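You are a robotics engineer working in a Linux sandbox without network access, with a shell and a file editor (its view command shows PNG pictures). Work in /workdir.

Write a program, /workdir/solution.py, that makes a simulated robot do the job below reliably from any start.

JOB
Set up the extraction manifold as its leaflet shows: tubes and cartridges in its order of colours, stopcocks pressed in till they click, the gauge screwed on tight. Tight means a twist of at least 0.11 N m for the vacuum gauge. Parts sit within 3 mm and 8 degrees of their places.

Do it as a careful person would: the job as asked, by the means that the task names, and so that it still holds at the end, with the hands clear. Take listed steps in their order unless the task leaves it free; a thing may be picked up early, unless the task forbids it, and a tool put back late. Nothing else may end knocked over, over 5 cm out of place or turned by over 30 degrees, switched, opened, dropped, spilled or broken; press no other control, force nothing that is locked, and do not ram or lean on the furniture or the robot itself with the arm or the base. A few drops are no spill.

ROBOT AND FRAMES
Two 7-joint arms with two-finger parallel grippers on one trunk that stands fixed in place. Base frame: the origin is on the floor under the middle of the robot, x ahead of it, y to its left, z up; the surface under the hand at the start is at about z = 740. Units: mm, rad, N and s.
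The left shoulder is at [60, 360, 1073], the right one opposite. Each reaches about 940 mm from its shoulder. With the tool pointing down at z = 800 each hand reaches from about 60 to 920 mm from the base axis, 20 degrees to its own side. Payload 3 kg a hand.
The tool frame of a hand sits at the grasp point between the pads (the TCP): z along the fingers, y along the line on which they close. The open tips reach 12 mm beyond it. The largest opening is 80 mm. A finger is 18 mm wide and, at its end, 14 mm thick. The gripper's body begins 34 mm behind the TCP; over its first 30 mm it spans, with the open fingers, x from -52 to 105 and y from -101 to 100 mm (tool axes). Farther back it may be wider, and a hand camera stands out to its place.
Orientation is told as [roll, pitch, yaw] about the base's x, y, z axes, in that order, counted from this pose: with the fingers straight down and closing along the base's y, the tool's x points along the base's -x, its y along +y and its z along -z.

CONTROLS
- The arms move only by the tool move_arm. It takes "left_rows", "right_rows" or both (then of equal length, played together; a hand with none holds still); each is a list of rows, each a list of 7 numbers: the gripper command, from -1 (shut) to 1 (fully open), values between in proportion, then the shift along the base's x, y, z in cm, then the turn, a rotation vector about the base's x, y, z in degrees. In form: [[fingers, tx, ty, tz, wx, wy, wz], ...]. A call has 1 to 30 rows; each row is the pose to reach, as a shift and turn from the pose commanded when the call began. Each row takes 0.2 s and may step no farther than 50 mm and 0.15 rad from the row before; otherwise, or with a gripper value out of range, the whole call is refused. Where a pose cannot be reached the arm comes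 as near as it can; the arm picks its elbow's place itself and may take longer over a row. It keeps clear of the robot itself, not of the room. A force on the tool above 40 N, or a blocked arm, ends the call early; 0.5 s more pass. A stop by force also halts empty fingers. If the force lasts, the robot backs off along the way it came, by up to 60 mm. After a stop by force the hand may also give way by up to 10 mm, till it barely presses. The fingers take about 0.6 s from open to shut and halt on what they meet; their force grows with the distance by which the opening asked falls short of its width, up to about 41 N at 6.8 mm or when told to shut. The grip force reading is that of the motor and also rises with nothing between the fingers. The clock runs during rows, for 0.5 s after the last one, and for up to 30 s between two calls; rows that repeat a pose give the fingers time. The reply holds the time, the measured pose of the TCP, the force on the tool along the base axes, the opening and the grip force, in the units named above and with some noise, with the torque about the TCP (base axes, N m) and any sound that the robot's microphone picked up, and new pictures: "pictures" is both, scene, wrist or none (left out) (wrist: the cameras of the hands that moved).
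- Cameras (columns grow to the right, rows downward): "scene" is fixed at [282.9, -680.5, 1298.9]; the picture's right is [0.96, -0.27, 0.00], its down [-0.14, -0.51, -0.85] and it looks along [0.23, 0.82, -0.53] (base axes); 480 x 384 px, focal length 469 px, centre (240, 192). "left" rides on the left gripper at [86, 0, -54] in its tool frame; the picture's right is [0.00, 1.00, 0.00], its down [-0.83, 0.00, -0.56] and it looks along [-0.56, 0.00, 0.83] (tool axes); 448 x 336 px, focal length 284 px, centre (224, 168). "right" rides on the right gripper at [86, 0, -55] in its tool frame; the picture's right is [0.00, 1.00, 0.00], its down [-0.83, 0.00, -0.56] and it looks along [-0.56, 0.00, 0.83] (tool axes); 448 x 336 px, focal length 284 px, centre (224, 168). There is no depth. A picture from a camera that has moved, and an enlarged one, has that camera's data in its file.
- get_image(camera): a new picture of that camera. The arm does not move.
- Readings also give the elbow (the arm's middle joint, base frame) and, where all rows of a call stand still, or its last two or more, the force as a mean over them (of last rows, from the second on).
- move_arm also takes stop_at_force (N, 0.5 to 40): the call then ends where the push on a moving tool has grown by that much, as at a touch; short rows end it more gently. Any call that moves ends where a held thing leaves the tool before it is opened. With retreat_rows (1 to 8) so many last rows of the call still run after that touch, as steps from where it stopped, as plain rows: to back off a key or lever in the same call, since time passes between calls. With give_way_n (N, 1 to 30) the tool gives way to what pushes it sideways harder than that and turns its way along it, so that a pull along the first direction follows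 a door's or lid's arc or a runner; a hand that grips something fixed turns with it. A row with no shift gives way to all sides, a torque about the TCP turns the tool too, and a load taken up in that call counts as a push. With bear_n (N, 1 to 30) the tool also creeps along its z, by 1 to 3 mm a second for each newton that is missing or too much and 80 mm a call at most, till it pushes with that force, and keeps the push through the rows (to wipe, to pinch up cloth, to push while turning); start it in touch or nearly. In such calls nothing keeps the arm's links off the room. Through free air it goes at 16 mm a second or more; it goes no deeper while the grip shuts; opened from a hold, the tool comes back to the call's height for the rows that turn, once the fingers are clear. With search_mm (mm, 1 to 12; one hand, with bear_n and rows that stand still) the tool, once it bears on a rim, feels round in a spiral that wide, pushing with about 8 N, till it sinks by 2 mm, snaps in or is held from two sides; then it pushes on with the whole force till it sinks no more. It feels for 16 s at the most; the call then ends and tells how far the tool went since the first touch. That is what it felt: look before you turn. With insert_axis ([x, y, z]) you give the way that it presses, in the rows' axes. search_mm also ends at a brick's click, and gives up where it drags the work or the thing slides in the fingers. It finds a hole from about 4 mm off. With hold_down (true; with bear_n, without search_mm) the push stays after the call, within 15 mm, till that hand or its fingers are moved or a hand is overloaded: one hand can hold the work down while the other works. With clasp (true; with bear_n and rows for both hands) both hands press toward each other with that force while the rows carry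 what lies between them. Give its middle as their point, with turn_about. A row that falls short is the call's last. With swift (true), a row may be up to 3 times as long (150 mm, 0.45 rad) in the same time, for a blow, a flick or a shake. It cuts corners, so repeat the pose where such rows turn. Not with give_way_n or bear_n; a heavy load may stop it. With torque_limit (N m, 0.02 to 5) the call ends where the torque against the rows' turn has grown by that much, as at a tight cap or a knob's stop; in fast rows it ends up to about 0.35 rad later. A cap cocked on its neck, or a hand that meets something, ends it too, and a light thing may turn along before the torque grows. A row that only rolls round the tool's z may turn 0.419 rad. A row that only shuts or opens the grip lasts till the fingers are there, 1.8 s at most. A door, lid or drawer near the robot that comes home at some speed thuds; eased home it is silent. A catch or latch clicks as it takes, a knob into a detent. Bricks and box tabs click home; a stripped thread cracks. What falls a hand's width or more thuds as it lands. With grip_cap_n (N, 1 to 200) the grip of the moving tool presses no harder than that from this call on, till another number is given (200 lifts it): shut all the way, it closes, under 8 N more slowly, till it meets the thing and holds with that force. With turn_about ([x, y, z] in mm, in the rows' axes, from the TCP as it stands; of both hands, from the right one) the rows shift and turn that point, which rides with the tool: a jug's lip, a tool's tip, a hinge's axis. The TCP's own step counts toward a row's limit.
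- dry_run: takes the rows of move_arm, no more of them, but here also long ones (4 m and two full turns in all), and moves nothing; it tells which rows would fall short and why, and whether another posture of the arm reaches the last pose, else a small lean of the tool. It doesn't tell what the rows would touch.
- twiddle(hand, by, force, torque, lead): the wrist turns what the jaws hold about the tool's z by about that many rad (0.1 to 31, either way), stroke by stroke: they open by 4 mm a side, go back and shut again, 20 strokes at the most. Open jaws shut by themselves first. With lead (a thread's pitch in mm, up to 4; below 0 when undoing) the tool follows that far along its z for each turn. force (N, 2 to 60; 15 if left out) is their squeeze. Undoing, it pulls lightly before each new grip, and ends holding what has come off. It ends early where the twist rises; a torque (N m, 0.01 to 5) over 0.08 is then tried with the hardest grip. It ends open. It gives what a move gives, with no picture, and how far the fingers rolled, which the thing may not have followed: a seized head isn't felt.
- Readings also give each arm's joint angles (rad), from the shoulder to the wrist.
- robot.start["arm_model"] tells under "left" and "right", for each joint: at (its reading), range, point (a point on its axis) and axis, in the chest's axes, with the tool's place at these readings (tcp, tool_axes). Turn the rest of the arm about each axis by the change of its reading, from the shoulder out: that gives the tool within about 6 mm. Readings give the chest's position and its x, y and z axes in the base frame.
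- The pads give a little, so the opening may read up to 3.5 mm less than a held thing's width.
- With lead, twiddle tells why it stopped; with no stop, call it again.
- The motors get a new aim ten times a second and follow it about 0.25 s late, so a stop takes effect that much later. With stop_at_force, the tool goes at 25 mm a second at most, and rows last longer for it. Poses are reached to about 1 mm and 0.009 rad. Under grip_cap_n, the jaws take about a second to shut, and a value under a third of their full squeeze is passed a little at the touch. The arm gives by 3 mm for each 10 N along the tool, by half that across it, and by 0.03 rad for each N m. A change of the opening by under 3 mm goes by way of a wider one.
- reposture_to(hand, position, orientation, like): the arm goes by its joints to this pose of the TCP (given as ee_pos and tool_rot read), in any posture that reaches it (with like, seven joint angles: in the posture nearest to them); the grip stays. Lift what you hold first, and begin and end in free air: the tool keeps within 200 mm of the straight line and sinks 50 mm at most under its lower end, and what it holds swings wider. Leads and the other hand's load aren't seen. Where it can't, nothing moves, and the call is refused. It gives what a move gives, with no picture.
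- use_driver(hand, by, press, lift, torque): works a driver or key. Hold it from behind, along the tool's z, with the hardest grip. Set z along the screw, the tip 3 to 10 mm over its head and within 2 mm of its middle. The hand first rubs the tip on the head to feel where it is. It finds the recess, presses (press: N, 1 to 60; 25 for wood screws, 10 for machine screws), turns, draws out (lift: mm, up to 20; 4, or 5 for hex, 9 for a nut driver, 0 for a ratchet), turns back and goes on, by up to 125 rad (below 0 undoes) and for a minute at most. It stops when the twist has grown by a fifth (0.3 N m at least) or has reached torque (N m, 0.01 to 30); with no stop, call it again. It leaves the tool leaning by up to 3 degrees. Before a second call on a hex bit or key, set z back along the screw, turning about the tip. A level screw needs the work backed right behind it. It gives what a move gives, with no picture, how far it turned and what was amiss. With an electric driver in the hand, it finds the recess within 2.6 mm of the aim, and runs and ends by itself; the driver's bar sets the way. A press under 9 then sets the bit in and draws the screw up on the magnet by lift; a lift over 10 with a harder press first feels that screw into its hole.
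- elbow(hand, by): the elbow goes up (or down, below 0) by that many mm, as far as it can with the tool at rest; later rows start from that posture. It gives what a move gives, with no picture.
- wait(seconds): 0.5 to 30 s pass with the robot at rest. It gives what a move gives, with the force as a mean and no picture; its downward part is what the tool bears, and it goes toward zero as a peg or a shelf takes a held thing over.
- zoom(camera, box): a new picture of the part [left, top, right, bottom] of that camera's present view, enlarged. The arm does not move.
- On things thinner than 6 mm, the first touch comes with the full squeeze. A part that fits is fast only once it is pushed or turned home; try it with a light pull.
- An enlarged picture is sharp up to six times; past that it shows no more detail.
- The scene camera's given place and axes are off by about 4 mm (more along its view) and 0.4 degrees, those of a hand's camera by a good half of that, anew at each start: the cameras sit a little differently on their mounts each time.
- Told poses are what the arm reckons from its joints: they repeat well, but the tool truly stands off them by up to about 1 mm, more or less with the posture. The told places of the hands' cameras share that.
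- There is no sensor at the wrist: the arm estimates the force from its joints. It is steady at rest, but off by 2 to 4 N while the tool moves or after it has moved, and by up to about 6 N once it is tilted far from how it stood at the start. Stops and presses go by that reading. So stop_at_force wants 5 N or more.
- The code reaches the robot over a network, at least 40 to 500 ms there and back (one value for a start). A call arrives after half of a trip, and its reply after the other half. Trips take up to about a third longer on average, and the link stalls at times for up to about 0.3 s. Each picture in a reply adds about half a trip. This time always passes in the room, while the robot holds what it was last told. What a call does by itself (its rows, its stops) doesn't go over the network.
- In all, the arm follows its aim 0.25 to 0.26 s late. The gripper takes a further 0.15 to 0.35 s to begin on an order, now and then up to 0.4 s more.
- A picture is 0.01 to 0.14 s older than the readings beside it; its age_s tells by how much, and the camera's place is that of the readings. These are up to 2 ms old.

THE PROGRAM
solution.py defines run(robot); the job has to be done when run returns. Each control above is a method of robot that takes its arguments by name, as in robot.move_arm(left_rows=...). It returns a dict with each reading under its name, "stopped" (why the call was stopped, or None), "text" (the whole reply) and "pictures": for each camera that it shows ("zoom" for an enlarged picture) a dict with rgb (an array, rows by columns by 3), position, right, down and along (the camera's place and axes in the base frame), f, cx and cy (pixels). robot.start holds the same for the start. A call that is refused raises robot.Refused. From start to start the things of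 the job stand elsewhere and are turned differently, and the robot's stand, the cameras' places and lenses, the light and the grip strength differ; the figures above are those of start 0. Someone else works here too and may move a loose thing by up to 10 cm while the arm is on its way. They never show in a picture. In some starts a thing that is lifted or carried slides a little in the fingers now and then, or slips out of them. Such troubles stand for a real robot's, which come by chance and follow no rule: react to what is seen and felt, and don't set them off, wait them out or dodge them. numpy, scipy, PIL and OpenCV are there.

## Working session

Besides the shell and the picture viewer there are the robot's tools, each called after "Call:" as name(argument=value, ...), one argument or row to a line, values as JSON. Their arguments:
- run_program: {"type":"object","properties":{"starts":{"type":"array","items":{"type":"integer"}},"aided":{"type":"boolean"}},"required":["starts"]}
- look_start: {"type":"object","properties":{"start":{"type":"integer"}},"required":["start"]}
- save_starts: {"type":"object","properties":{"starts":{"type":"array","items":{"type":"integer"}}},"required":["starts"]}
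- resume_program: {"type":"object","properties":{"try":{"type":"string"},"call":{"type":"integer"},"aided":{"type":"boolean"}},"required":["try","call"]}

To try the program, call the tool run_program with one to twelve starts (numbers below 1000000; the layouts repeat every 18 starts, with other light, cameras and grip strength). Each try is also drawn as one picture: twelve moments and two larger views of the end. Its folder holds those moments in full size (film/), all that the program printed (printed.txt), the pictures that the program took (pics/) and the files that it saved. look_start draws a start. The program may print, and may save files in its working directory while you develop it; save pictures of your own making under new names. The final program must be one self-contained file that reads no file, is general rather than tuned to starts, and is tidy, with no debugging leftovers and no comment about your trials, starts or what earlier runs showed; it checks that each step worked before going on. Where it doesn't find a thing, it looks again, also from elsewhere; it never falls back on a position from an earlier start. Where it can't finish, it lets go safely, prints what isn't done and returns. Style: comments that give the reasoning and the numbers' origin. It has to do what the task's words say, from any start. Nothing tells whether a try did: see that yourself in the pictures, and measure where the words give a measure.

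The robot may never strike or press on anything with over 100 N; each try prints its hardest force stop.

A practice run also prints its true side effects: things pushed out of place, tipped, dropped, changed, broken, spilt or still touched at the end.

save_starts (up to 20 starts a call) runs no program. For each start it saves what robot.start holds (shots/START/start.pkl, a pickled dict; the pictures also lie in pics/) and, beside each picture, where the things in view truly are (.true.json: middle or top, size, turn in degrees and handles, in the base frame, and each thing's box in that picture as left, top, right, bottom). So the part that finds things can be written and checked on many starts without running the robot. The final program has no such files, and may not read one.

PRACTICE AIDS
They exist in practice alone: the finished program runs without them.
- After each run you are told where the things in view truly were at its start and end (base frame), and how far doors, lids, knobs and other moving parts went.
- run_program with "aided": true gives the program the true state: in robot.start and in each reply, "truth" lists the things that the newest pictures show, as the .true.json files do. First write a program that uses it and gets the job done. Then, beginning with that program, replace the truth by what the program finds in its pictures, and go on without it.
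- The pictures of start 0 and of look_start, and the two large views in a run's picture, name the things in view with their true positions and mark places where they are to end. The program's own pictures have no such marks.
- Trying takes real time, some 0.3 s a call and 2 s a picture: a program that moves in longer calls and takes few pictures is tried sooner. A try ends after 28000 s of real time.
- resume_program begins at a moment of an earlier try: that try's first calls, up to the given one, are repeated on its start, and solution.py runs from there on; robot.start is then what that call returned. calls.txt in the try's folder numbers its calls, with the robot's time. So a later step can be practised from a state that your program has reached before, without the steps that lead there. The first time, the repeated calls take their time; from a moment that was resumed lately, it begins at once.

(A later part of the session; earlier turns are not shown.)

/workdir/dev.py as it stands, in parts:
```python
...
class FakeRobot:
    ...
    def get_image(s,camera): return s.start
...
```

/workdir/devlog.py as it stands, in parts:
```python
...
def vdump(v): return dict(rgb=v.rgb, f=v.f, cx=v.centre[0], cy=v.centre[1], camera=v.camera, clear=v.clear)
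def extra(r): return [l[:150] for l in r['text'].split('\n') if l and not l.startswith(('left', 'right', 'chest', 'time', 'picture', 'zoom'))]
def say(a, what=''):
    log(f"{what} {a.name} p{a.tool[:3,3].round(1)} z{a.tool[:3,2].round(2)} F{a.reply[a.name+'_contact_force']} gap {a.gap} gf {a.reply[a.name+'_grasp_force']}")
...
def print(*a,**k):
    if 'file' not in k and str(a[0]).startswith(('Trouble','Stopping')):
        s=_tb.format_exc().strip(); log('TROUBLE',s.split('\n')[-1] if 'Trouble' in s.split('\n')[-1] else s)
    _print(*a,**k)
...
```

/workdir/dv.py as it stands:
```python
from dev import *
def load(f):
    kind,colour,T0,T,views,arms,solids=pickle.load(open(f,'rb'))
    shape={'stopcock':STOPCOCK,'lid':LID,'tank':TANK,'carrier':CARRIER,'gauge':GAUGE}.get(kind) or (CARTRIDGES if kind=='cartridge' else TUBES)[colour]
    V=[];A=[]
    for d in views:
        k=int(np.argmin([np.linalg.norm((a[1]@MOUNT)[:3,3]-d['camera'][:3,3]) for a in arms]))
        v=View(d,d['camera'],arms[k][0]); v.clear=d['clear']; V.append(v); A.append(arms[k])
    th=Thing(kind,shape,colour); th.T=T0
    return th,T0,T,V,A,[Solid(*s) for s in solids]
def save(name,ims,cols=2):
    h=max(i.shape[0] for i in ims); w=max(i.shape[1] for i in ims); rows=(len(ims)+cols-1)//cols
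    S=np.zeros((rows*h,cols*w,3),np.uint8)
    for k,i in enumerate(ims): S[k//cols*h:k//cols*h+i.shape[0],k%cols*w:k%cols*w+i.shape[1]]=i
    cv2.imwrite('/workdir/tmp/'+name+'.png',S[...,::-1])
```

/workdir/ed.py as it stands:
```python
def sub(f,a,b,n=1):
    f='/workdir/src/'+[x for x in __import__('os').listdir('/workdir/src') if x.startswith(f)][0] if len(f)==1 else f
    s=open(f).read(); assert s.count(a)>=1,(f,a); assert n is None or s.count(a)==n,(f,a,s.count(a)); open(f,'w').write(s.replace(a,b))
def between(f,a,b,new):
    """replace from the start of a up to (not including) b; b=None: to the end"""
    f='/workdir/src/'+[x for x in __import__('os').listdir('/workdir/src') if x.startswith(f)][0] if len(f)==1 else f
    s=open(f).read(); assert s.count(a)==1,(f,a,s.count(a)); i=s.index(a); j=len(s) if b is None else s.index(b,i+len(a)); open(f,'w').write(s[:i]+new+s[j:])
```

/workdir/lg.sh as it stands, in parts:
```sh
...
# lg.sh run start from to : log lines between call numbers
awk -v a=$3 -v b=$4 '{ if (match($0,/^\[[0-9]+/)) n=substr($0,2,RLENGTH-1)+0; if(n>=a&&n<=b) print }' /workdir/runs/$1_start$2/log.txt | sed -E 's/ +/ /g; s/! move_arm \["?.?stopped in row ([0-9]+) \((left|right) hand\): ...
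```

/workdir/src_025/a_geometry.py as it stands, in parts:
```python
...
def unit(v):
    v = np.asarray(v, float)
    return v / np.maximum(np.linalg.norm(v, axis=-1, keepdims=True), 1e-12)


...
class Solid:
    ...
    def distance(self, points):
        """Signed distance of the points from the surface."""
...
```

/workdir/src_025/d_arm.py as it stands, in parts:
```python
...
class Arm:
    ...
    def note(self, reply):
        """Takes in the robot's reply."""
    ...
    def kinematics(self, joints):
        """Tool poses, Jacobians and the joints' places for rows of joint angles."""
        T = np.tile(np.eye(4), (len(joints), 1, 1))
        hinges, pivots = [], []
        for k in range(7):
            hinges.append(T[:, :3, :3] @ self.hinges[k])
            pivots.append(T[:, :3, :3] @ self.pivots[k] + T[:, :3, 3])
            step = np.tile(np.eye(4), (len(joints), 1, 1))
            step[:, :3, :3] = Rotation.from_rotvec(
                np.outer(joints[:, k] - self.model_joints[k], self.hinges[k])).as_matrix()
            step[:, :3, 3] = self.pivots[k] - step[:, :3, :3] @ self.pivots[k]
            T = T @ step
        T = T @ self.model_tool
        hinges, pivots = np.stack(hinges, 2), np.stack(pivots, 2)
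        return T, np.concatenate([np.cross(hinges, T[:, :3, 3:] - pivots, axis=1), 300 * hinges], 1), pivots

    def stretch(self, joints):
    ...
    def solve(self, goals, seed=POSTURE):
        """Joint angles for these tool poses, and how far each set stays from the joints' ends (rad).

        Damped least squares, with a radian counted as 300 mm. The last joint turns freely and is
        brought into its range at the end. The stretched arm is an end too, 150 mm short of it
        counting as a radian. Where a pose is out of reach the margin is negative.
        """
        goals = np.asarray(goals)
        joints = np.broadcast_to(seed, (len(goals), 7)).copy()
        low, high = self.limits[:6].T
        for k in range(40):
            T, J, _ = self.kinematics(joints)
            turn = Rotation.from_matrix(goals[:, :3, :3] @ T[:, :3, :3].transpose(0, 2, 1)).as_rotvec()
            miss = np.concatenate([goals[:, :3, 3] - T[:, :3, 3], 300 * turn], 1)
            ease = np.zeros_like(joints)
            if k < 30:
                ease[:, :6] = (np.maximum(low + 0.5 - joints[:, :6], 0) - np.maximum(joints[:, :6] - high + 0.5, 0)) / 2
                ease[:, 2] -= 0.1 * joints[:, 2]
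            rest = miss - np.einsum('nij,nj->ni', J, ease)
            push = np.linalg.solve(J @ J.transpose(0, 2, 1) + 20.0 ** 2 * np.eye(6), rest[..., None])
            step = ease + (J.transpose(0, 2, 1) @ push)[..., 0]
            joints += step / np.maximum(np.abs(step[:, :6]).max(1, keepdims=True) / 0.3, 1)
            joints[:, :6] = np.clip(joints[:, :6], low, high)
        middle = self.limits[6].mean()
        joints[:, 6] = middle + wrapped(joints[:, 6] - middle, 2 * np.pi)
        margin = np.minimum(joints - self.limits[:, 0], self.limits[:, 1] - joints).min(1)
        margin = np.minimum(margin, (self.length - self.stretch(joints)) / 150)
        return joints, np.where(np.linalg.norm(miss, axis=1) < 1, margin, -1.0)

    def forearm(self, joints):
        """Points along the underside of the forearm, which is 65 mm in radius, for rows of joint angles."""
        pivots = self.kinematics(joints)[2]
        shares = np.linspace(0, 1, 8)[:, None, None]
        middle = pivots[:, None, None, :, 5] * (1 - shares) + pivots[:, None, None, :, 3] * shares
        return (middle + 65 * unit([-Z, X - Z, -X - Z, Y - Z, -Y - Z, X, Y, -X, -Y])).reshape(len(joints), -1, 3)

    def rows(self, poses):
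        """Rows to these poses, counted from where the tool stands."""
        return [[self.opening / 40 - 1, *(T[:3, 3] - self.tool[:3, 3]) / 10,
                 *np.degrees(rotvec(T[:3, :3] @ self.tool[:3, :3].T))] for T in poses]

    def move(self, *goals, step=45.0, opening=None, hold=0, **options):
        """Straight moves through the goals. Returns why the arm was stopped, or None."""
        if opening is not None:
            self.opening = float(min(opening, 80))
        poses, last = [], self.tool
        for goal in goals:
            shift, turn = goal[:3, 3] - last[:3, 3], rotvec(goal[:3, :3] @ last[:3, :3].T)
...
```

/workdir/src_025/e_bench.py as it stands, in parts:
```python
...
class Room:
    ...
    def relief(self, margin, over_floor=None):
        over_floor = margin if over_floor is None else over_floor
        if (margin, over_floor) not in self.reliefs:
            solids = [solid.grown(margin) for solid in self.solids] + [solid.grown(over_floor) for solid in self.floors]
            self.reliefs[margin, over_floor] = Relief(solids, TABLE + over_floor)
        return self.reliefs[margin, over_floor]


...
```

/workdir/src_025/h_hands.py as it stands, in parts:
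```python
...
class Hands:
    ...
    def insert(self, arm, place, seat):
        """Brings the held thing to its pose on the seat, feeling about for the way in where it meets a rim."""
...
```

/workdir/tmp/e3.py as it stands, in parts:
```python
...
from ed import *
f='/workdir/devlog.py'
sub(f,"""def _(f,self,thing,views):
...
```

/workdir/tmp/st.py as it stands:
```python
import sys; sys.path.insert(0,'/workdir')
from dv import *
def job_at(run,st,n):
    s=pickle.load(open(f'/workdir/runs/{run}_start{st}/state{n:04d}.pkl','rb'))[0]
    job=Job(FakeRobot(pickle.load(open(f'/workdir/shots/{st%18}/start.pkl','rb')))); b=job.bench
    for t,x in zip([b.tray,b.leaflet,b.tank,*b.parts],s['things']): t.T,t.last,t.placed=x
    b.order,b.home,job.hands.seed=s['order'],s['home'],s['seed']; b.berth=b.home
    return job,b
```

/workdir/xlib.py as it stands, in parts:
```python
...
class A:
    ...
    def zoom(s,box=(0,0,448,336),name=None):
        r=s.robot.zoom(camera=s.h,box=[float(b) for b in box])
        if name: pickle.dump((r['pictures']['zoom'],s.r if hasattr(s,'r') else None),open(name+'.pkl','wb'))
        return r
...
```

```bash
cd /workdir && cat lg.sh; python - <<'EOF'
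import sys; sys.path.insert(0,'/workdir')
from ed import *
sub('/workdir/devlog.py',"def extra(r): return [l[:150] for l in r['text'].split('\\n') if l and not l.startswith(('left', 'right', 'chest', 'time', 'picture', 'zoom'))]",
"def extra(r): return [l[:110] for l in r['text'].split('\\n') if l and not l.startswith(('left', 'right', 'chest', 'time', 'picture', 'zoom', 'stops so', 'hardest', 'fingers rolled', 'strokes'))]")
EOF
for f in runs/025*/log.txt; do sed -i -E "/^\[[0-9]+ [0-9]+s\] +! (move_arm|twiddle) \[('(stops so far|hardest press|fingers rolled|strokes)[^']*'(, )?)+\]$/d" $f; done
grep -l "leant" runs/*/log.txt; sed -n 441,446p runs/025_start54/calls.txt | cut -c1-300; ./lg.sh 025 54 471 500 170; ./lg.sh 025 65 0 600 150 | grep -B4 -A3 "40 N" | head -20
```

```text
#!/bin/bash
# lg.sh run start from to : log lines between call numbers
awk -v a=$3 -v b=$4 '{ if (match($0,/^\[[0-9]+/)) n=substr($0,2,RLENGTH-1)+0; if(n>=a&&n<=b) print }' /workdir/runs/$1_start$2/log.txt | sed -E 's/ +/ /g; s/! move_arm \["?.?stopped in row ([0-9]+) \((left|right) hand\): the force on the tool changed by as much as was asked[^]]*(, .heard[^]]*)?\]/touch \1\3/; s/; the commanded pose is now the measured one//; s/\[ /[/g; s/ \]/]/g; s/<run_path>.Trouble: //; s/np.float64//g' | cut -c1-${5:-220}
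runs/025_start54/log.txt
441 1173.7 s move_arm
442 1174.8 s move_arm
443 1177.0 s move_arm
444 1178.6 s move_arm
445 1184.3 s move_arm
446 1186.5 s move_arm
[471 1284s] SHIFT blue cartridge
[471 1284s] PICK blue cartridge
[475 1309s] locate blue cartridge [0.75, 0.31] True p [618. -48. 756.] at [625. -41. 755.] tilt 88 ERR [-0.8 -0.5 -0.2] ttilt 88
[475 1309s] grasp blue cartridge left cost 4.7 toolz [-0.28 -0.08 -0.96] w 40 axis [0.97 -0. 0.26] at [-22.2 0. 2.9]
[480 1322s] holds left p[635.4 -32.2 807.4] z[-0.28 -0.09 -0.96] F[-0.7, 2.1, -0.7] gap 14.7 gf 25.8
[484 1343s] lower blue cartridge off [0.2 0. 0.7] left p[571.4 -285.8 759.2] z[0.29 -0.06 -0.96] F[-1.3, -0.1, -0.4] gap 14.7 gf 26.0
[491 1363s] locate blue cartridge [0.72, 0.31] True p [590. -291. 751.] at [584. -289. 748.] tilt 87 ERR [0.3 0.3 -0.6] ttilt 88
[491 1363s] PICK blue cartridge
[493 1370s] locate blue cartridge [0.75, 0.41] True p [595. -292. 749.] at [584. -290. 748.] tilt 89 ERR [-0.2 -0.5 -0.7] ttilt 88
[493 1370s] grasp blue cartridge right cost 2.2 toolz [-0.59 0.18 -0.79] w 26 axis [-0.78 0. -0.63] at [34.3 0. 40.2]
[498 1380s] holds right p[606.2 -297.5 803.6] z[-0.59 0.17 -0.79] F[-0.9, -0.3, -1.8] gap 14.0 gf 25.8
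[499 1380s] grip blue cartridge [0.66, 0.66] slid [0.5 -0.1 -0.3] [0. -0. -0.] at [583. -291. 794.] tilt 88 ERR [0.1 -0.8 -0.3] ttilt 88 
[244 541s] SHIFT stopcock
[244 541s] PICK stopcock
[246 552s] locate stopcock [0.39, 0.2] True p [323. 44. 747.] at [316. 44. 746.] tilt 90 ERR [-0.3 -0.4 -0.] ttilt 90
[246 552s] grasp stopcock left cost 3.9 toolz [-0.24 0.28 -0.93] w 34 axis [-0.93 -0. -0.36] at [3.2 0. 11.1]
[250 561s] ! move_arm ['stops so far: 1, the hardest at 40 N', 'stopped in row 3 (left hand): the force on the tool passed its limit at 40 N (the read
[251 562s] holds left p[315.9 44. 806.2] z[-0.24 0.28 -0.93] F[-0.8, 1.7, -2.6] gap 13.0 gf 24.4
[253 570s] lower stopcock off [-0.3 0. 0.2] left p[466.7 328. 769.1] z[-0.36 -0.07 -0.93] F[1.2, 2.5, 1.2] gap 13.0 gf 23.7
[258 577s] locate stopcock [0.38, 0.2] True p [470. 329. 754.] at [466. 326. 752.] tilt 89 ERR [-0.4 -0.1 0.4] ttilt 90
--
[275 609s] grasp stopcock left cost 1.8 toolz [0. -0. -1.] w 24 axis [-0. -0. -1.] at [-0. -0. 25.]
[281 619s] holds left p[550.6 177.9 962.3] z[0.01 0. -1.] F[0.3, 1.5, -1.8] gap 13.5 gf 24.4
[282 619s] grip stopcock [0.45, 0.46] slid [-0. -0.1 0.3] [0. -2. -0.] at [546. 177. 945.] tilt 2 ERR [-0.2 -0.4 -0.3] ttilt 0 
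[284 622s] grip stopcock [0.46, 0.48] slid [0.1 -0. -0.2] [-0. -0. 1.] at [545. 178. 920.] tilt 0 ERR [0.1 -0.2 -0.7] ttilt 1 
[286 626s] ! move_arm ['heard: snap', 'stops so far: 1, the hardest at 40 N']
[286 626s] lower stopcock off [0.4 -0.6 2.9] left p[550.6 177.5 916.3] z[0. 0.02 -1.] F[-3.5, 2.2, 5.2] gap 13.5 gf 23.9
[290 631s] measure stopcock [0.58] moved [0.5 -0.3 -0.] [-0. 0. 1.] at [546. 178. 899.] tilt 0 ERR [0.7 -0.2 -0.] ttilt 0
[290 631s] STEP press_stopcock -69.0 state289 cpu 115 pics 75
--
[324 714s] grasp stopcock left cost 1.5 toolz [0. -0. -1.] w 24 axis [-0. -0. -1.] at [-0. -0. 25.]
[330 724s] holds left p[550. 40.3 963.1] z[0.01 -0. -1.] F[0.3, 2.5, -0.4] gap 13.3 gf 24.0
```

```bash
cd /workdir && cat > solution.py <<'EOF'
import numpy as np, pickle
def run(robot):
    s=robot.start; print(s['text'][:900])
    r=robot.get_image(camera='scene')
    z=robot.zoom(camera='scene',box=[140,0,440,240])
    pickle.dump({k:v for k,v in s.items() if k!='pictures'},open('s.pkl','wb'))
EOF
```

```text
(no output)
```

Call:
resume_program(
  try="025_start54",
  call=443,
  aided=true,
)

```text
start 54: the program ran to its end; ended at 1178 s after 2 calls; force stops 0; side effects: spe cart2 is still touched; picture: runs/026_start54/film.png
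truly, at the start (base frame, mm): tube carrier middle [450.0, 308.0, 802.0], turned 93.0 degrees; manifold lid middle [585.0, 338.0, 767.0], turned -90.0 degrees; collection tube middle [610.0, -174.0, 796.0], turned -90.0 degrees; extraction cartridge middle [646.0, -186.0, 755.0], turned -176.0 degrees; collection tube middle [610.0, -90.0, 796.0], turned -90.0 degrees; extraction cartridge middle [574.0, -184.0, 755.0], turned 5.0 degrees; collection tube middle [610.0, -216.0, 796.0], turned -90.0 degrees; extraction cartridge middle [472.0, -153.0, 755.0], turned -14.0 degrees; collection tube middle [610.0, -132.0, 796.0], turned -90.0 degrees; extraction cartridge middle [626.0, -40.0, 755.0], turned -45.0 degrees; stopcock middle [396.0, 101.0, 752.0], turned 157.0 degrees; stopcock middle [323.0, -182.0, 746.0], turned 12.0 degrees; stopcock middle [340.0, 73.0, 750.0], turned -2.0 degrees; stopcock middle [483.0, -255.0, 753.0], turned 66.0 degrees; vacuum gauge middle [425.0, -8.0, 762.0], turned 60.0 degrees; manifold tank middle [550.0, 79.0, 812.0], turned -90.0 degrees
truly, at the end (base frame, mm): tube carrier middle [550.0, 108.0, 813.0], turned 90.0 degrees; manifold lid middle [550.0, 108.0, 893.0], turned -90.0 degrees; extraction cartridge middle [551.0, 177.0, 944.0], turned 112.0 degrees; extraction cartridge middle [550.0, 136.0, 944.0], turned -101.0 degrees; extraction cartridge middle [551.0, 79.0, 944.0], turned -170.0 degrees; extraction cartridge middle [626.0, -40.0, 755.0], turned -45.0 degrees; stopcock middle [546.0, 137.0, 899.0], turned -91.0 degrees; stopcock middle [546.0, 177.0, 899.0], turned -90.0 degrees; stopcock middle [545.0, 39.0, 899.0], turned -91.0 degrees; stopcock middle [545.0, 79.0, 899.0], turned -90.0 degrees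; manifold kit tray middle [505.0, 100.0, 758.0], turned -90.0 degrees; manifold tank middle [550.0, 79.0, 812.0], turned -90.0 degrees; extraction manifold leaflet middle [810.0, 51.0, 873.0], turned -85.0 degrees
time: 1177.0
left_ee_pos: [330.3, 560.1, 1129.7]
left_tool_rot: [-0.002, 0.003, 0.0]
left_contact_force: [0.0, 0.3, -0.1]
left_moment: [-0.07, -0.09, -0.13]
left_finger_gap: 22.0
left_grasp_force: 0.0
left_joint angles: [-0.45, -0.716, -0.154, 2.564, -0.105, 1.293, -0.538]
left_elbow: [-77.1, 308.1, 1365.1]
right_ee_pos: [637.6, -28.5, 776.2]
right_tool_rot: [0.003, 0.445, 0.304]
right_contact_force: [-1.3, -4.6, 0.1]
right_moment: [0.44, -0.04, -0.17]
right_finger_gap: 37.1
right_grasp_force: 0.0
right_joint angles: [-2.117, -1.316, 2.18, 1.1, 0.955, 1.62, -0.176]
right_elbow: [283.0, -123.9, 1107.0]
right joints allow a turn about the tool's z of: [2.269, -3.665]
the right forearm leant on something, up to 41 N
chest position: [-0.1, -0.3, 1072.9]
chest axes: [[1.0, 0.0, 0.0002], [0.0, 1.0, 0.0001], [-0.0002, -0.0001, 1.0]]
hardest press of base, trunk or arm so far: 41 N
stops so far:
```

```bash
cd /workdir && ls runs/026_start54 runs/026_start54/pics | head -30; python - <<'EOF'
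import pickle,sys
s=pickle.load(open('runs/026_start54/s.pkl','rb')); print(s['text'][850:1500])
import cv2,glob,numpy as np
f=sorted(glob.glob('runs/026_start54/pics/*.png')); print(f)
ims=[cv2.imread(x) for x in f if 'scene' in x or 'zoom' in x][-2:]
h=max(i.shape[0] for i in ims); cv2.imwrite('tmp/a1.png',np.concatenate([cv2.resize(i,(i.shape[1]*560//i.shape[0],560)) for i in ims],1))
EOF
```

```text
runs/026_start54:
calls.txt
film
film.png
pics
printed.txt
s.pkl
solution.py

runs/026_start54/pics:
496_scene.json
496_scene.png
497_zoom.json
497_zoom.png
s of base, trunk or arm so far: 41 N
stops so far: 1
stopped in row 6 (right hand): the arm was blocked (forearm on something outside); the commanded pose is now the measured one
['runs/026_start54/pics/496_scene.png', 'runs/026_start54/pics/497_zoom.png']
```

View /workdir/tmp/a1.png

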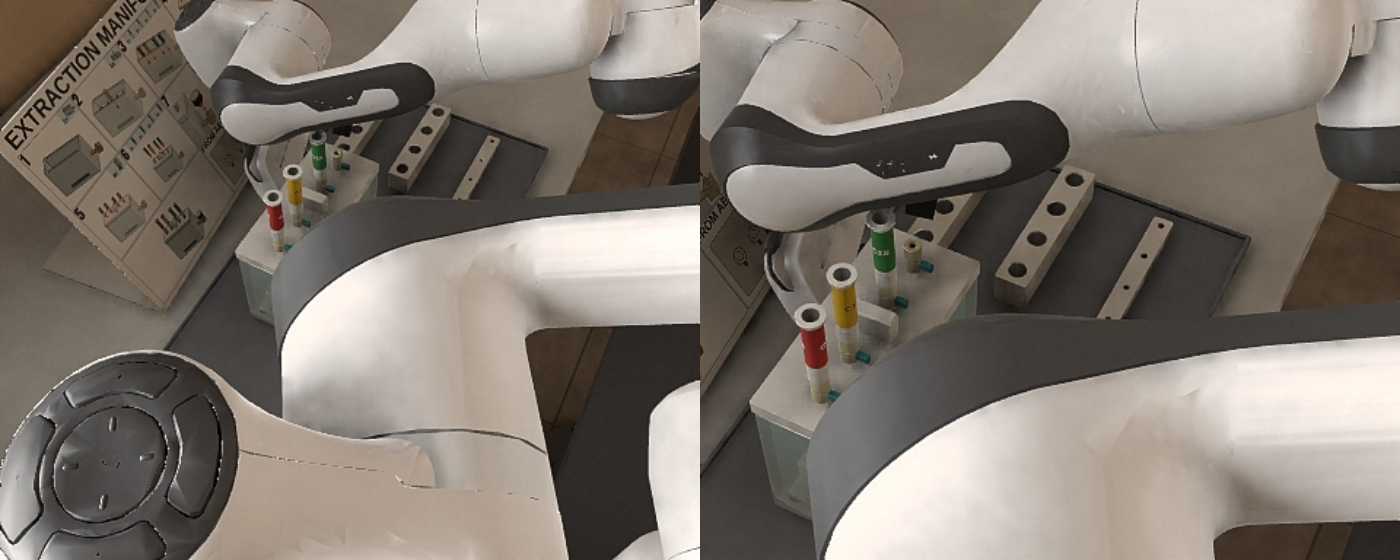

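```bash
cd /workdir && cat > tmp/e4.py <<'EOF'
import sys; sys.path.insert(0,'/workdir')
from ed import *
sub('d','''        """Tool poses, Jacobians and the joints' places for rows of joint angles."""''','''        """Tool poses, Jacobians, and the joints' places and axes, for rows of joint angles."""''')
sub('d',"""        return T, np.concatenate([np.cross(hinges, T[:, :3, 3:] - pivots, axis=1), 300 * hinges], 1), pivots
""","""        return T, np.concatenate([np.cross(hinges, T[:, :3, 3:] - pivots, axis=1), 300 * hinges], 1), pivots, hinges
""")
sub('d',"T, J, _ = self.kinematics(joints)","T, J = self.kinematics(joints)[:2]")
between('d',"    def forearm(self","    def rows(self",'''    def forearm(self, joints):
        """Points along the underside of the forearm, from the wrist on, for rows of joint angles.

        It is 65 mm in radius. Its last half has a cheek of 45 mm radius that stands 85 mm to one side.
        """
        _, _, pivots, hinges = self.kinematics(joints)
        wrist, elbow, aside = (v[:, None, None] for v in (pivots[..., 5], pivots[..., 3], -85 * hinges[..., 5]))
        middle = wrist + np.linspace(0, 1, 16)[:, None, None] * (elbow - wrist)
        under = unit([-Z, X - Z, -X - Z, Y - Z, -Y - Z, X, Y, -X, -Y])
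        return np.concatenate([middle + 65 * under, middle[:, :9] + aside + 45 * under], 1).reshape(len(joints), -1, 3)

    def lift_elbow(self):
        """The arm picks its elbow's place itself and may let it sink to one side, but the plans count on a high one."""
        planned, actual = self.kinematics(np.r_[self.solve([self.tool])[0], [self.joints]])[2][:, 2, 3]
        if planned > actual + 20:
            self.note(self.robot.elbow(hand=self.name, by=float(planned - actual)))

''')
EOF
python tmp/e4.py; grep -n "kinematics" src/*.py | cut -c1-140; cat > tmp/t38.py <<'EOF'
from st import *
job,b=job_at('025',54,int(sorted(glob.glob('/workdir/runs/025_start54/state04*.pkl'))[1][-8:-4]))
print(sorted(glob.glob('/workdir/runs/025_start54/state04*.pkl')))
arm=job.mover.arms[1]; j=np.array([[-2.117, -1.316, 2.18, 1.1, 0.955, 1.62, -0.176]])
T,J,P,H=arm.kinematics(j); print(T[0,:3,3],P[0].T.round(),H[0].T.round(2),arm.limits)
room=b.room()
for name,jj in (('real',j),('plan',arm.solve(T)[0])):
    f=arm.forearm(jj)[0]
    d=np.array([s.distance(f) for s in room.solids]); k=np.unravel_index(d.argmin(),d.shape)
    print(name,jj.round(2),'elbow',arm.kinematics(jj)[2][0,:,3].round(),'gap',d.min().round(),f[k[1]].round(),k[1],'relief',(f[:,2]-room.relief(4).under(f)).min().round(),(f[:,2]-room.relief(15).under(f)).min().round())
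EOF
cd tmp; python t38.py
```

```text
src/d_arm.py:94:    def kinematics(self, joints):
src/d_arm.py:112:        pivots = self.kinematics(joints)[2]
src/d_arm.py:126:            T, J = self.kinematics(joints)[:2]
src/d_arm.py:149:        _, _, pivots, hinges = self.kinematics(joints)
src/d_arm.py:157:        planned, actual = self.kinematics(np.r_[self.solve([self.tool])[0], [self.joints]])[2][:, 2, 3]
src/e_bench.py:329:    bent = arm.kinematics(joints)[0]
['/workdir/runs/025_start54/state0417.pkl', '/workdir/runs/025_start54/state0437.pkl']
[637.69 -27.65 776.28] [[  60. -360. 1073.]
 [  60. -360. 1073.]
 [ 219.  -99. 1153.]
 [ 283. -124. 1107.]
 [ 644.  -11. 1000.]
 [ 644.  -11. 1000.]
 [ 679.  -15.  867.]] [[ 0.    0.    1.  ]
 [ 0.85 -0.52  0.  ]
 [ 0.5   0.83  0.25]
 [-0.38  0.47 -0.79]
 [ 0.92  0.11 -0.38]
 [-0.14  0.99 -0.07]
 [-0.41 -0.12 -0.9 ]] [[-2.86  2.86]
 [-1.73  1.73]
 [-2.86  2.86]
 [ 0.1   3.04]
 [-2.86  2.86]
 [-0.58  3.12]
 [-3.65  2.08]]
real [[-2.12 -1.32  2.18  1.1   0.96  1.62 -0.18]] elbow [ 283. -124. 1107.] gap 57.0 [ 572.   32. 1022.] 33 relief 74.0 63.0
plan [[0.48 1.05 0.03 1.16 0.07 1.38 0.17]] elbow [ 338. -213. 1160.] gap 81.0 [607. -40. 954.] 2 relief 176.0 144.0
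```

```bash
cd /workdir && ls && wc -l src/*.py && cat build.sh && cat src/d_arm.py
```

```text
build.sh
dev.py
devlog.py
dv.py
ed.py
lg.sh
meas.py
mont.py
pics
runs
shots
sim.py
solution.py
src
src_020
src_021
src_023
src_025
src_old
start0
tmp
x1.py
x10.py
x11.py
x12.py
x13.py
x2.py
x22.py
x3.py
x4.py
x5.py
x6.py
x7.py
x8.py
x9.py
xlib.py
   173 src/a_geometry.py
   276 src/b_fitting.py
   182 src/c_things.py
   215 src/d_arm.py
   342 src/e_bench.py
    69 src/f_mover.py
   256 src/g_eyes.py
   283 src/h_hands.py
   314 src/i_job.py
  2110 total
#!/bin/bash
# build.sh: clean program. build.sh dev [state.pkl|-] ['extra python']: with logging, optionally resuming from a saved state
cd /workdir
cat src/*.py > solution.py
if [ -n "$1" ]; then
  cat devlog.py >> solution.py
  if [ -n "$2" ] && [ "$2" != "-" ]; then echo "D.state='$(base64 -w0 $2)'" >> solution.py; fi
  if [ -n "$3" ]; then if [ -f "$3" ]; then cat "$3" >> solution.py; else echo "$3" >> solution.py; fi; fi
fi
python -c "import ast;ast.parse(open('solution.py').read())" && wc -l solution.py


# --------------------------------------------------------------------------------------------------
# An arm: its hand's bulk, its reach, its moves and its camera
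# --------------------------------------------------------------------------------------------------

# The hand camera in the tool frame, as told; its axes are right, down and along.
MOUNT = pose((86, 0, -54.5), axes((-0.5625, 0, 0.8268), Y))
POSTURE = np.array([0.3, 0.0, 0.0, 2.0, 0.0, 1.2, 0.0])        # elbow up, all joints far from their ends


def fingers(gap):
    """Pad, slanted shank and root of both fingers, in the tool frame."""
    solids = []
    for side in (-1, 1):
        for x, inner, outer, z in ((9, 0, 15, (-5.5, 12.2)), (10, 7, 21, (-15, -5.5)), (10.5, 10, 26.5, (-34, -15))):
            solids.append(box((-x, x), (side * (gap / 2 + inner), side * (gap / 2 + outer)), z))
    return solids


def finger_skin(gap):
    """Points on both fingers. The shank slants out from 16 to 26.5 mm and is set back behind the pad."""
    points = []
    for z in (12.2, 9, 6, 3, 0, -3, -5.5, -6, -9, -12, -15, -19, -23, -28, -34):
        half, inner, outer = (9, 0, 15) if z >= -5.5 else (10.5, 7, np.interp(-z, (5.5, 23), (16, 26.5)))
        grid = np.stack(np.meshgrid(np.linspace(-half, half, 7), np.linspace(inner, outer, 6) + gap / 2, z), -1)
        points += [grid.reshape(-1, 3)] if z > 12 else [grid[[0, -1]].reshape(-1, 3), grid[:, [0, -1]].reshape(-1, 3)]
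    points = np.concatenate(points)
    return np.concatenate([points, points * (1, -1, 1)])


def finger_edges(gap):
    """Those edges of the dark finger ends that the hand's own camera sees."""
    shape = Shape()
    for side in (-1, 1):
        y = side * (gap / 2 + np.array([2.0, 2.5, 7.5, 8.4, 9.0, 9.72]))
        shape.line((8.75, y[5], -5), (8.75, y[5], 7), -side * Y, DARK, step=0.6)
        shape.line((7.3, y[1], 11.09), (7.3, y[4], 11.09), -Z, DARK, step=0.5)
        shape.line((-8.75, y[0], -5.4), (-8.75, y[2], -5.4), Z, DARK, step=0.5)
        shape.line((-7.5, y[3], -5.4), (7.5, y[3], -5.4), -side * Y, DARK, step=1)
    return shape


# The rest of the hand, measured in pictures that one hand took of the other: its body, the box at its
# side, the camera and its stalk, then the flange, the guiding grip and the wrist.
HAND = np.concatenate([solid.skin(step) for solid, step in (
    (box((-19, 19), (-102, 102), (-60, -34)), 9), (box((-32, 32), (-104, 104), (-112, -60)), 13),
    (box((-53, -30), (-18, 18), (-82, -44)), 9), (Solid(pose((95.5, 0, -66.5), MOUNT[:3, :3]), (12.5, 14, 12.5)), 9),
    (rod((30, 0, -95), (85, 0, -72), 8), 10), (rod((0, 0, -110), (0, 0, -170), 46), 18),
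    (rod((0, 0, -135), (-66, 66, -135), 26), 18), (rod((0, 0, -170), (0, 0, -280), 62), 22))])


class Trouble(Exception):
    """A step did not go as planned."""


class Arm:
    def __init__(self, robot, name):
        self.robot, self.name, self.side = robot, name, 1 if name == 'left' else -1
        model = robot.start['arm_model'][name]
        chest = pose(robot.start['chest position'], np.transpose(robot.start['chest axes']))
        self.model_joints, self.limits = np.array(model['at']), np.array(model['range'])
        self.pivots, self.hinges = carry(chest, model['point']), np.array(model['axis']) @ chest[:3, :3].T
        self.model_tool = chest @ pose(model['tcp'], np.transpose(model['tool_axes']))
        self.length = self.stretch(POSTURE + np.outer(np.linspace(-2, 0, 41), np.eye(7)[3])).max()
        self.mount, self.white = MOUNT, np.full(3, 210.0)
        self.lens = robot.start['pictures'][name]
        self.opening = 80.0
        self.load, self.grip = None, None       # what the hand holds, and that thing's pose in the tool frame
        self.balked = []                        # tool poses that the arm has failed to get to
        self.clicks = 0                         # stopcocks heard to snap in, less those heard to pop loose
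        self.note(robot.start)

    def note(self, reply):
        """Takes in the robot's reply."""
        self.reply = reply
        turn = Rotation.from_euler('xyz', reply[self.name + '_tool_rot']).as_matrix()
        self.tool = pose(reply[self.name + '_ee_pos'], turn @ DOWN)
        self.joints = np.array(reply[self.name + '_joint angles'])
        self.gap = reply[self.name + '_finger_gap']
        self.listen(reply)
        if self.load:
            self.load.T = self.tool @ self.grip
            if self.gap < 3 or 'left the tool' in (reply['stopped'] or ''):         # the thinnest hold reads 6
                thing, self.load = self.load, None
                thing.lose()
                raise Trouble(f'the {thing.name} slipped out of the fingers')

    def listen(self, reply):
        sounds = re.findall(r'\w+', ' '.join(re.findall(r'^heard.*', reply['text'], re.MULTILINE)))
        self.clicks += sounds.count('snap') - sounds.count('pop')
        return reply

    def kinematics(self, joints):
        """Tool poses, Jacobians, and the joints' places and axes, for rows of joint angles."""
        T = np.tile(np.eye(4), (len(joints), 1, 1))
        hinges, pivots = [], []
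        for k in range(7):
            hinges.append(T[:, :3, :3] @ self.hinges[k])
            pivots.append(T[:, :3, :3] @ self.pivots[k] + T[:, :3, 3])
            step = np.tile(np.eye(4), (len(joints), 1, 1))
            step[:, :3, :3] = Rotation.from_rotvec(
                np.outer(joints[:, k] - self.model_joints[k], self.hinges[k])).as_matrix()
            step[:, :3, 3] = self.pivots[k] - step[:, :3, :3] @ self.pivots[k]
            T = T @ step
        T = T @ self.model_tool
        hinges, pivots = np.stack(hinges, 2), np.stack(pivots, 2)
        return T, np.concatenate([np.cross(hinges, T[:, :3, 3:] - pivots, axis=1), 300 * hinges], 1), pivots, hinges

    def stretch(self, joints):
        """How far the wrist is from the shoulder."""
        pivots = self.kinematics(joints)[2]
        return np.linalg.norm(pivots[:, :, 5] - pivots[:, :, 1], axis=1)

    def solve(self, goals, seed=POSTURE):
        """Joint angles for these tool poses, and how far each set stays from the joints' ends (rad).

        Damped least squares, with a radian counted as 300 mm. The last joint turns freely and is
        brought into its range at the end. The stretched arm is an end too, 150 mm short of it
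        counting as a radian. Where a pose is out of reach the margin is negative.
        """
        goals = np.asarray(goals)
        joints = np.broadcast_to(seed, (len(goals), 7)).copy()
        low, high = self.limits[:6].T
        for k in range(40):
            T, J = self.kinematics(joints)[:2]
            turn = Rotation.from_matrix(goals[:, :3, :3] @ T[:, :3, :3].transpose(0, 2, 1)).as_rotvec()
            miss = np.concatenate([goals[:, :3, 3] - T[:, :3, 3], 300 * turn], 1)
            ease = np.zeros_like(joints)
            if k < 30:
                ease[:, :6] = (np.maximum(low + 0.5 - joints[:, :6], 0) - np.maximum(joints[:, :6] - high + 0.5, 0)) / 2
                ease[:, 2] -= 0.1 * joints[:, 2]
            rest = miss - np.einsum('nij,nj->ni', J, ease)
            push = np.linalg.solve(J @ J.transpose(0, 2, 1) + 20.0 ** 2 * np.eye(6), rest[..., None])
            step = ease + (J.transpose(0, 2, 1) @ push)[..., 0]
            joints += step / np.maximum(np.abs(step[:, :6]).max(1, keepdims=True) / 0.3, 1)
            joints[:, :6] = np.clip(joints[:, :6], low, high)
        middle = self.limits[6].mean()
        joints[:, 6] = middle + wrapped(joints[:, 6] - middle, 2 * np.pi)
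        margin = np.minimum(joints - self.limits[:, 0], self.limits[:, 1] - joints).min(1)
        margin = np.minimum(margin, (self.length - self.stretch(joints)) / 150)
        return joints, np.where(np.linalg.norm(miss, axis=1) < 1, margin, -1.0)

    def forearm(self, joints):
        """Points along the underside of the forearm, from the wrist on, for rows of joint angles.

        It is 65 mm in radius. Its last half has a cheek of 45 mm radius that stands 85 mm to one side.
        """
        _, _, pivots, hinges = self.kinematics(joints)
        wrist, elbow, aside = (v[:, None, None] for v in (pivots[..., 5], pivots[..., 3], -85 * hinges[..., 5]))
        middle = wrist + np.linspace(0, 1, 16)[:, None, None] * (elbow - wrist)
        under = unit([-Z, X - Z, -X - Z, Y - Z, -Y - Z, X, Y, -X, -Y])
        return np.concatenate([middle + 65 * under, middle[:, :9] + aside + 45 * under], 1).reshape(len(joints), -1, 3)

    def lift_elbow(self):
        """The arm picks its elbow's place itself and may let it sink to one side, but the plans count on a high one."""
        planned, actual = self.kinematics(np.r_[self.solve([self.tool])[0], [self.joints]])[2][:, 2, 3]
        if planned > actual + 20:
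            self.note(self.robot.elbow(hand=self.name, by=float(planned - actual)))

    def rows(self, poses):
        """Rows to these poses, counted from where the tool stands."""
        return [[self.opening / 40 - 1, *(T[:3, 3] - self.tool[:3, 3]) / 10,
                 *np.degrees(rotvec(T[:3, :3] @ self.tool[:3, :3].T))] for T in poses]

    def move(self, *goals, step=45.0, opening=None, hold=0, **options):
        """Straight moves through the goals. Returns why the arm was stopped, or None."""
        if opening is not None:
            self.opening = float(min(opening, 80))
        poses, last = [], self.tool
        for goal in goals:
            shift, turn = goal[:3, 3] - last[:3, 3], rotvec(goal[:3, :3] @ last[:3, :3].T)
            count = int(max(np.linalg.norm(shift) / step, np.linalg.norm(turn) / 0.135)) + 1
            poses += [nudged(last, np.r_[shift, np.degrees(turn)] * k / count, last[:3, 3])
                      for k in range(1, count + 1)]
            last = goal
        poses += [last] * hold
        # 23 rows turn by less than half a turn, which keeps the rotation vectors unambiguous.
        for k in range(0, len(poses), 23):
            self.note(self.robot.move_arm(**{self.name + '_rows': self.rows(poses[k:k + 23])}, **options))
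            if self.reply['stopped']:
                return self.reply['stopped']
        return None

    def swing(self, goal, joints):
        """Goes by the joints, in free air."""
        turn = Rotation.from_matrix(goal[:3, :3] @ DOWN).as_euler('xyz')
        self.note(self.robot.reposture_to(hand=self.name, position=goal[:3, 3].tolist(), orientation=turn.tolist(),
                                          like=joints.tolist()))

    def off(self, goal):
        return apart(self.tool, goal)

    def calibrate(self, pictures):
        """Finds how the camera truly sits on its mount from where it shows the open fingers."""
        views = [View(picture, MOUNT, np.full(3, np.percentile(picture['rgb'], 95))) for picture in pictures]
        T, _ = fit(finger_edges(self.gap), pose(), views, 7, (3, 3, 3, 0.25, 0.25, 0.25), pivot=MOUNT[:3, 3], rounds=4)
        self.mount = inverse(T) @ MOUNT

    def view(self, picture):
        return View(picture, self.tool @ self.mount, self.white, [s.at(self.tool) for s in fingers(self.gap)])

    def picture(self):
        return self.listen(self.robot.get_image(camera=self.name))['pictures'][self.name]

    def look(self, points=None):
        """A picture from this hand, enlarged to the points if there are any."""
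        if points is None:
            return self.view(self.picture())
        size = np.array(self.lens['rgb'].shape[1::-1], float)
        pixels = self.view(self.lens).pixels(points)
        half = size / 2 * np.clip((np.ptp(pixels, axis=0) / size).max(), 1 / 6, 1)      # sharp up to six times
        middle = np.clip((pixels.max(0) + pixels.min(0)) / 2, half, size - half)
        zoom = self.robot.zoom(camera=self.name, box=np.r_[middle - half, middle + half].tolist())
        return self.view(self.listen(zoom)['pictures']['zoom'])
```

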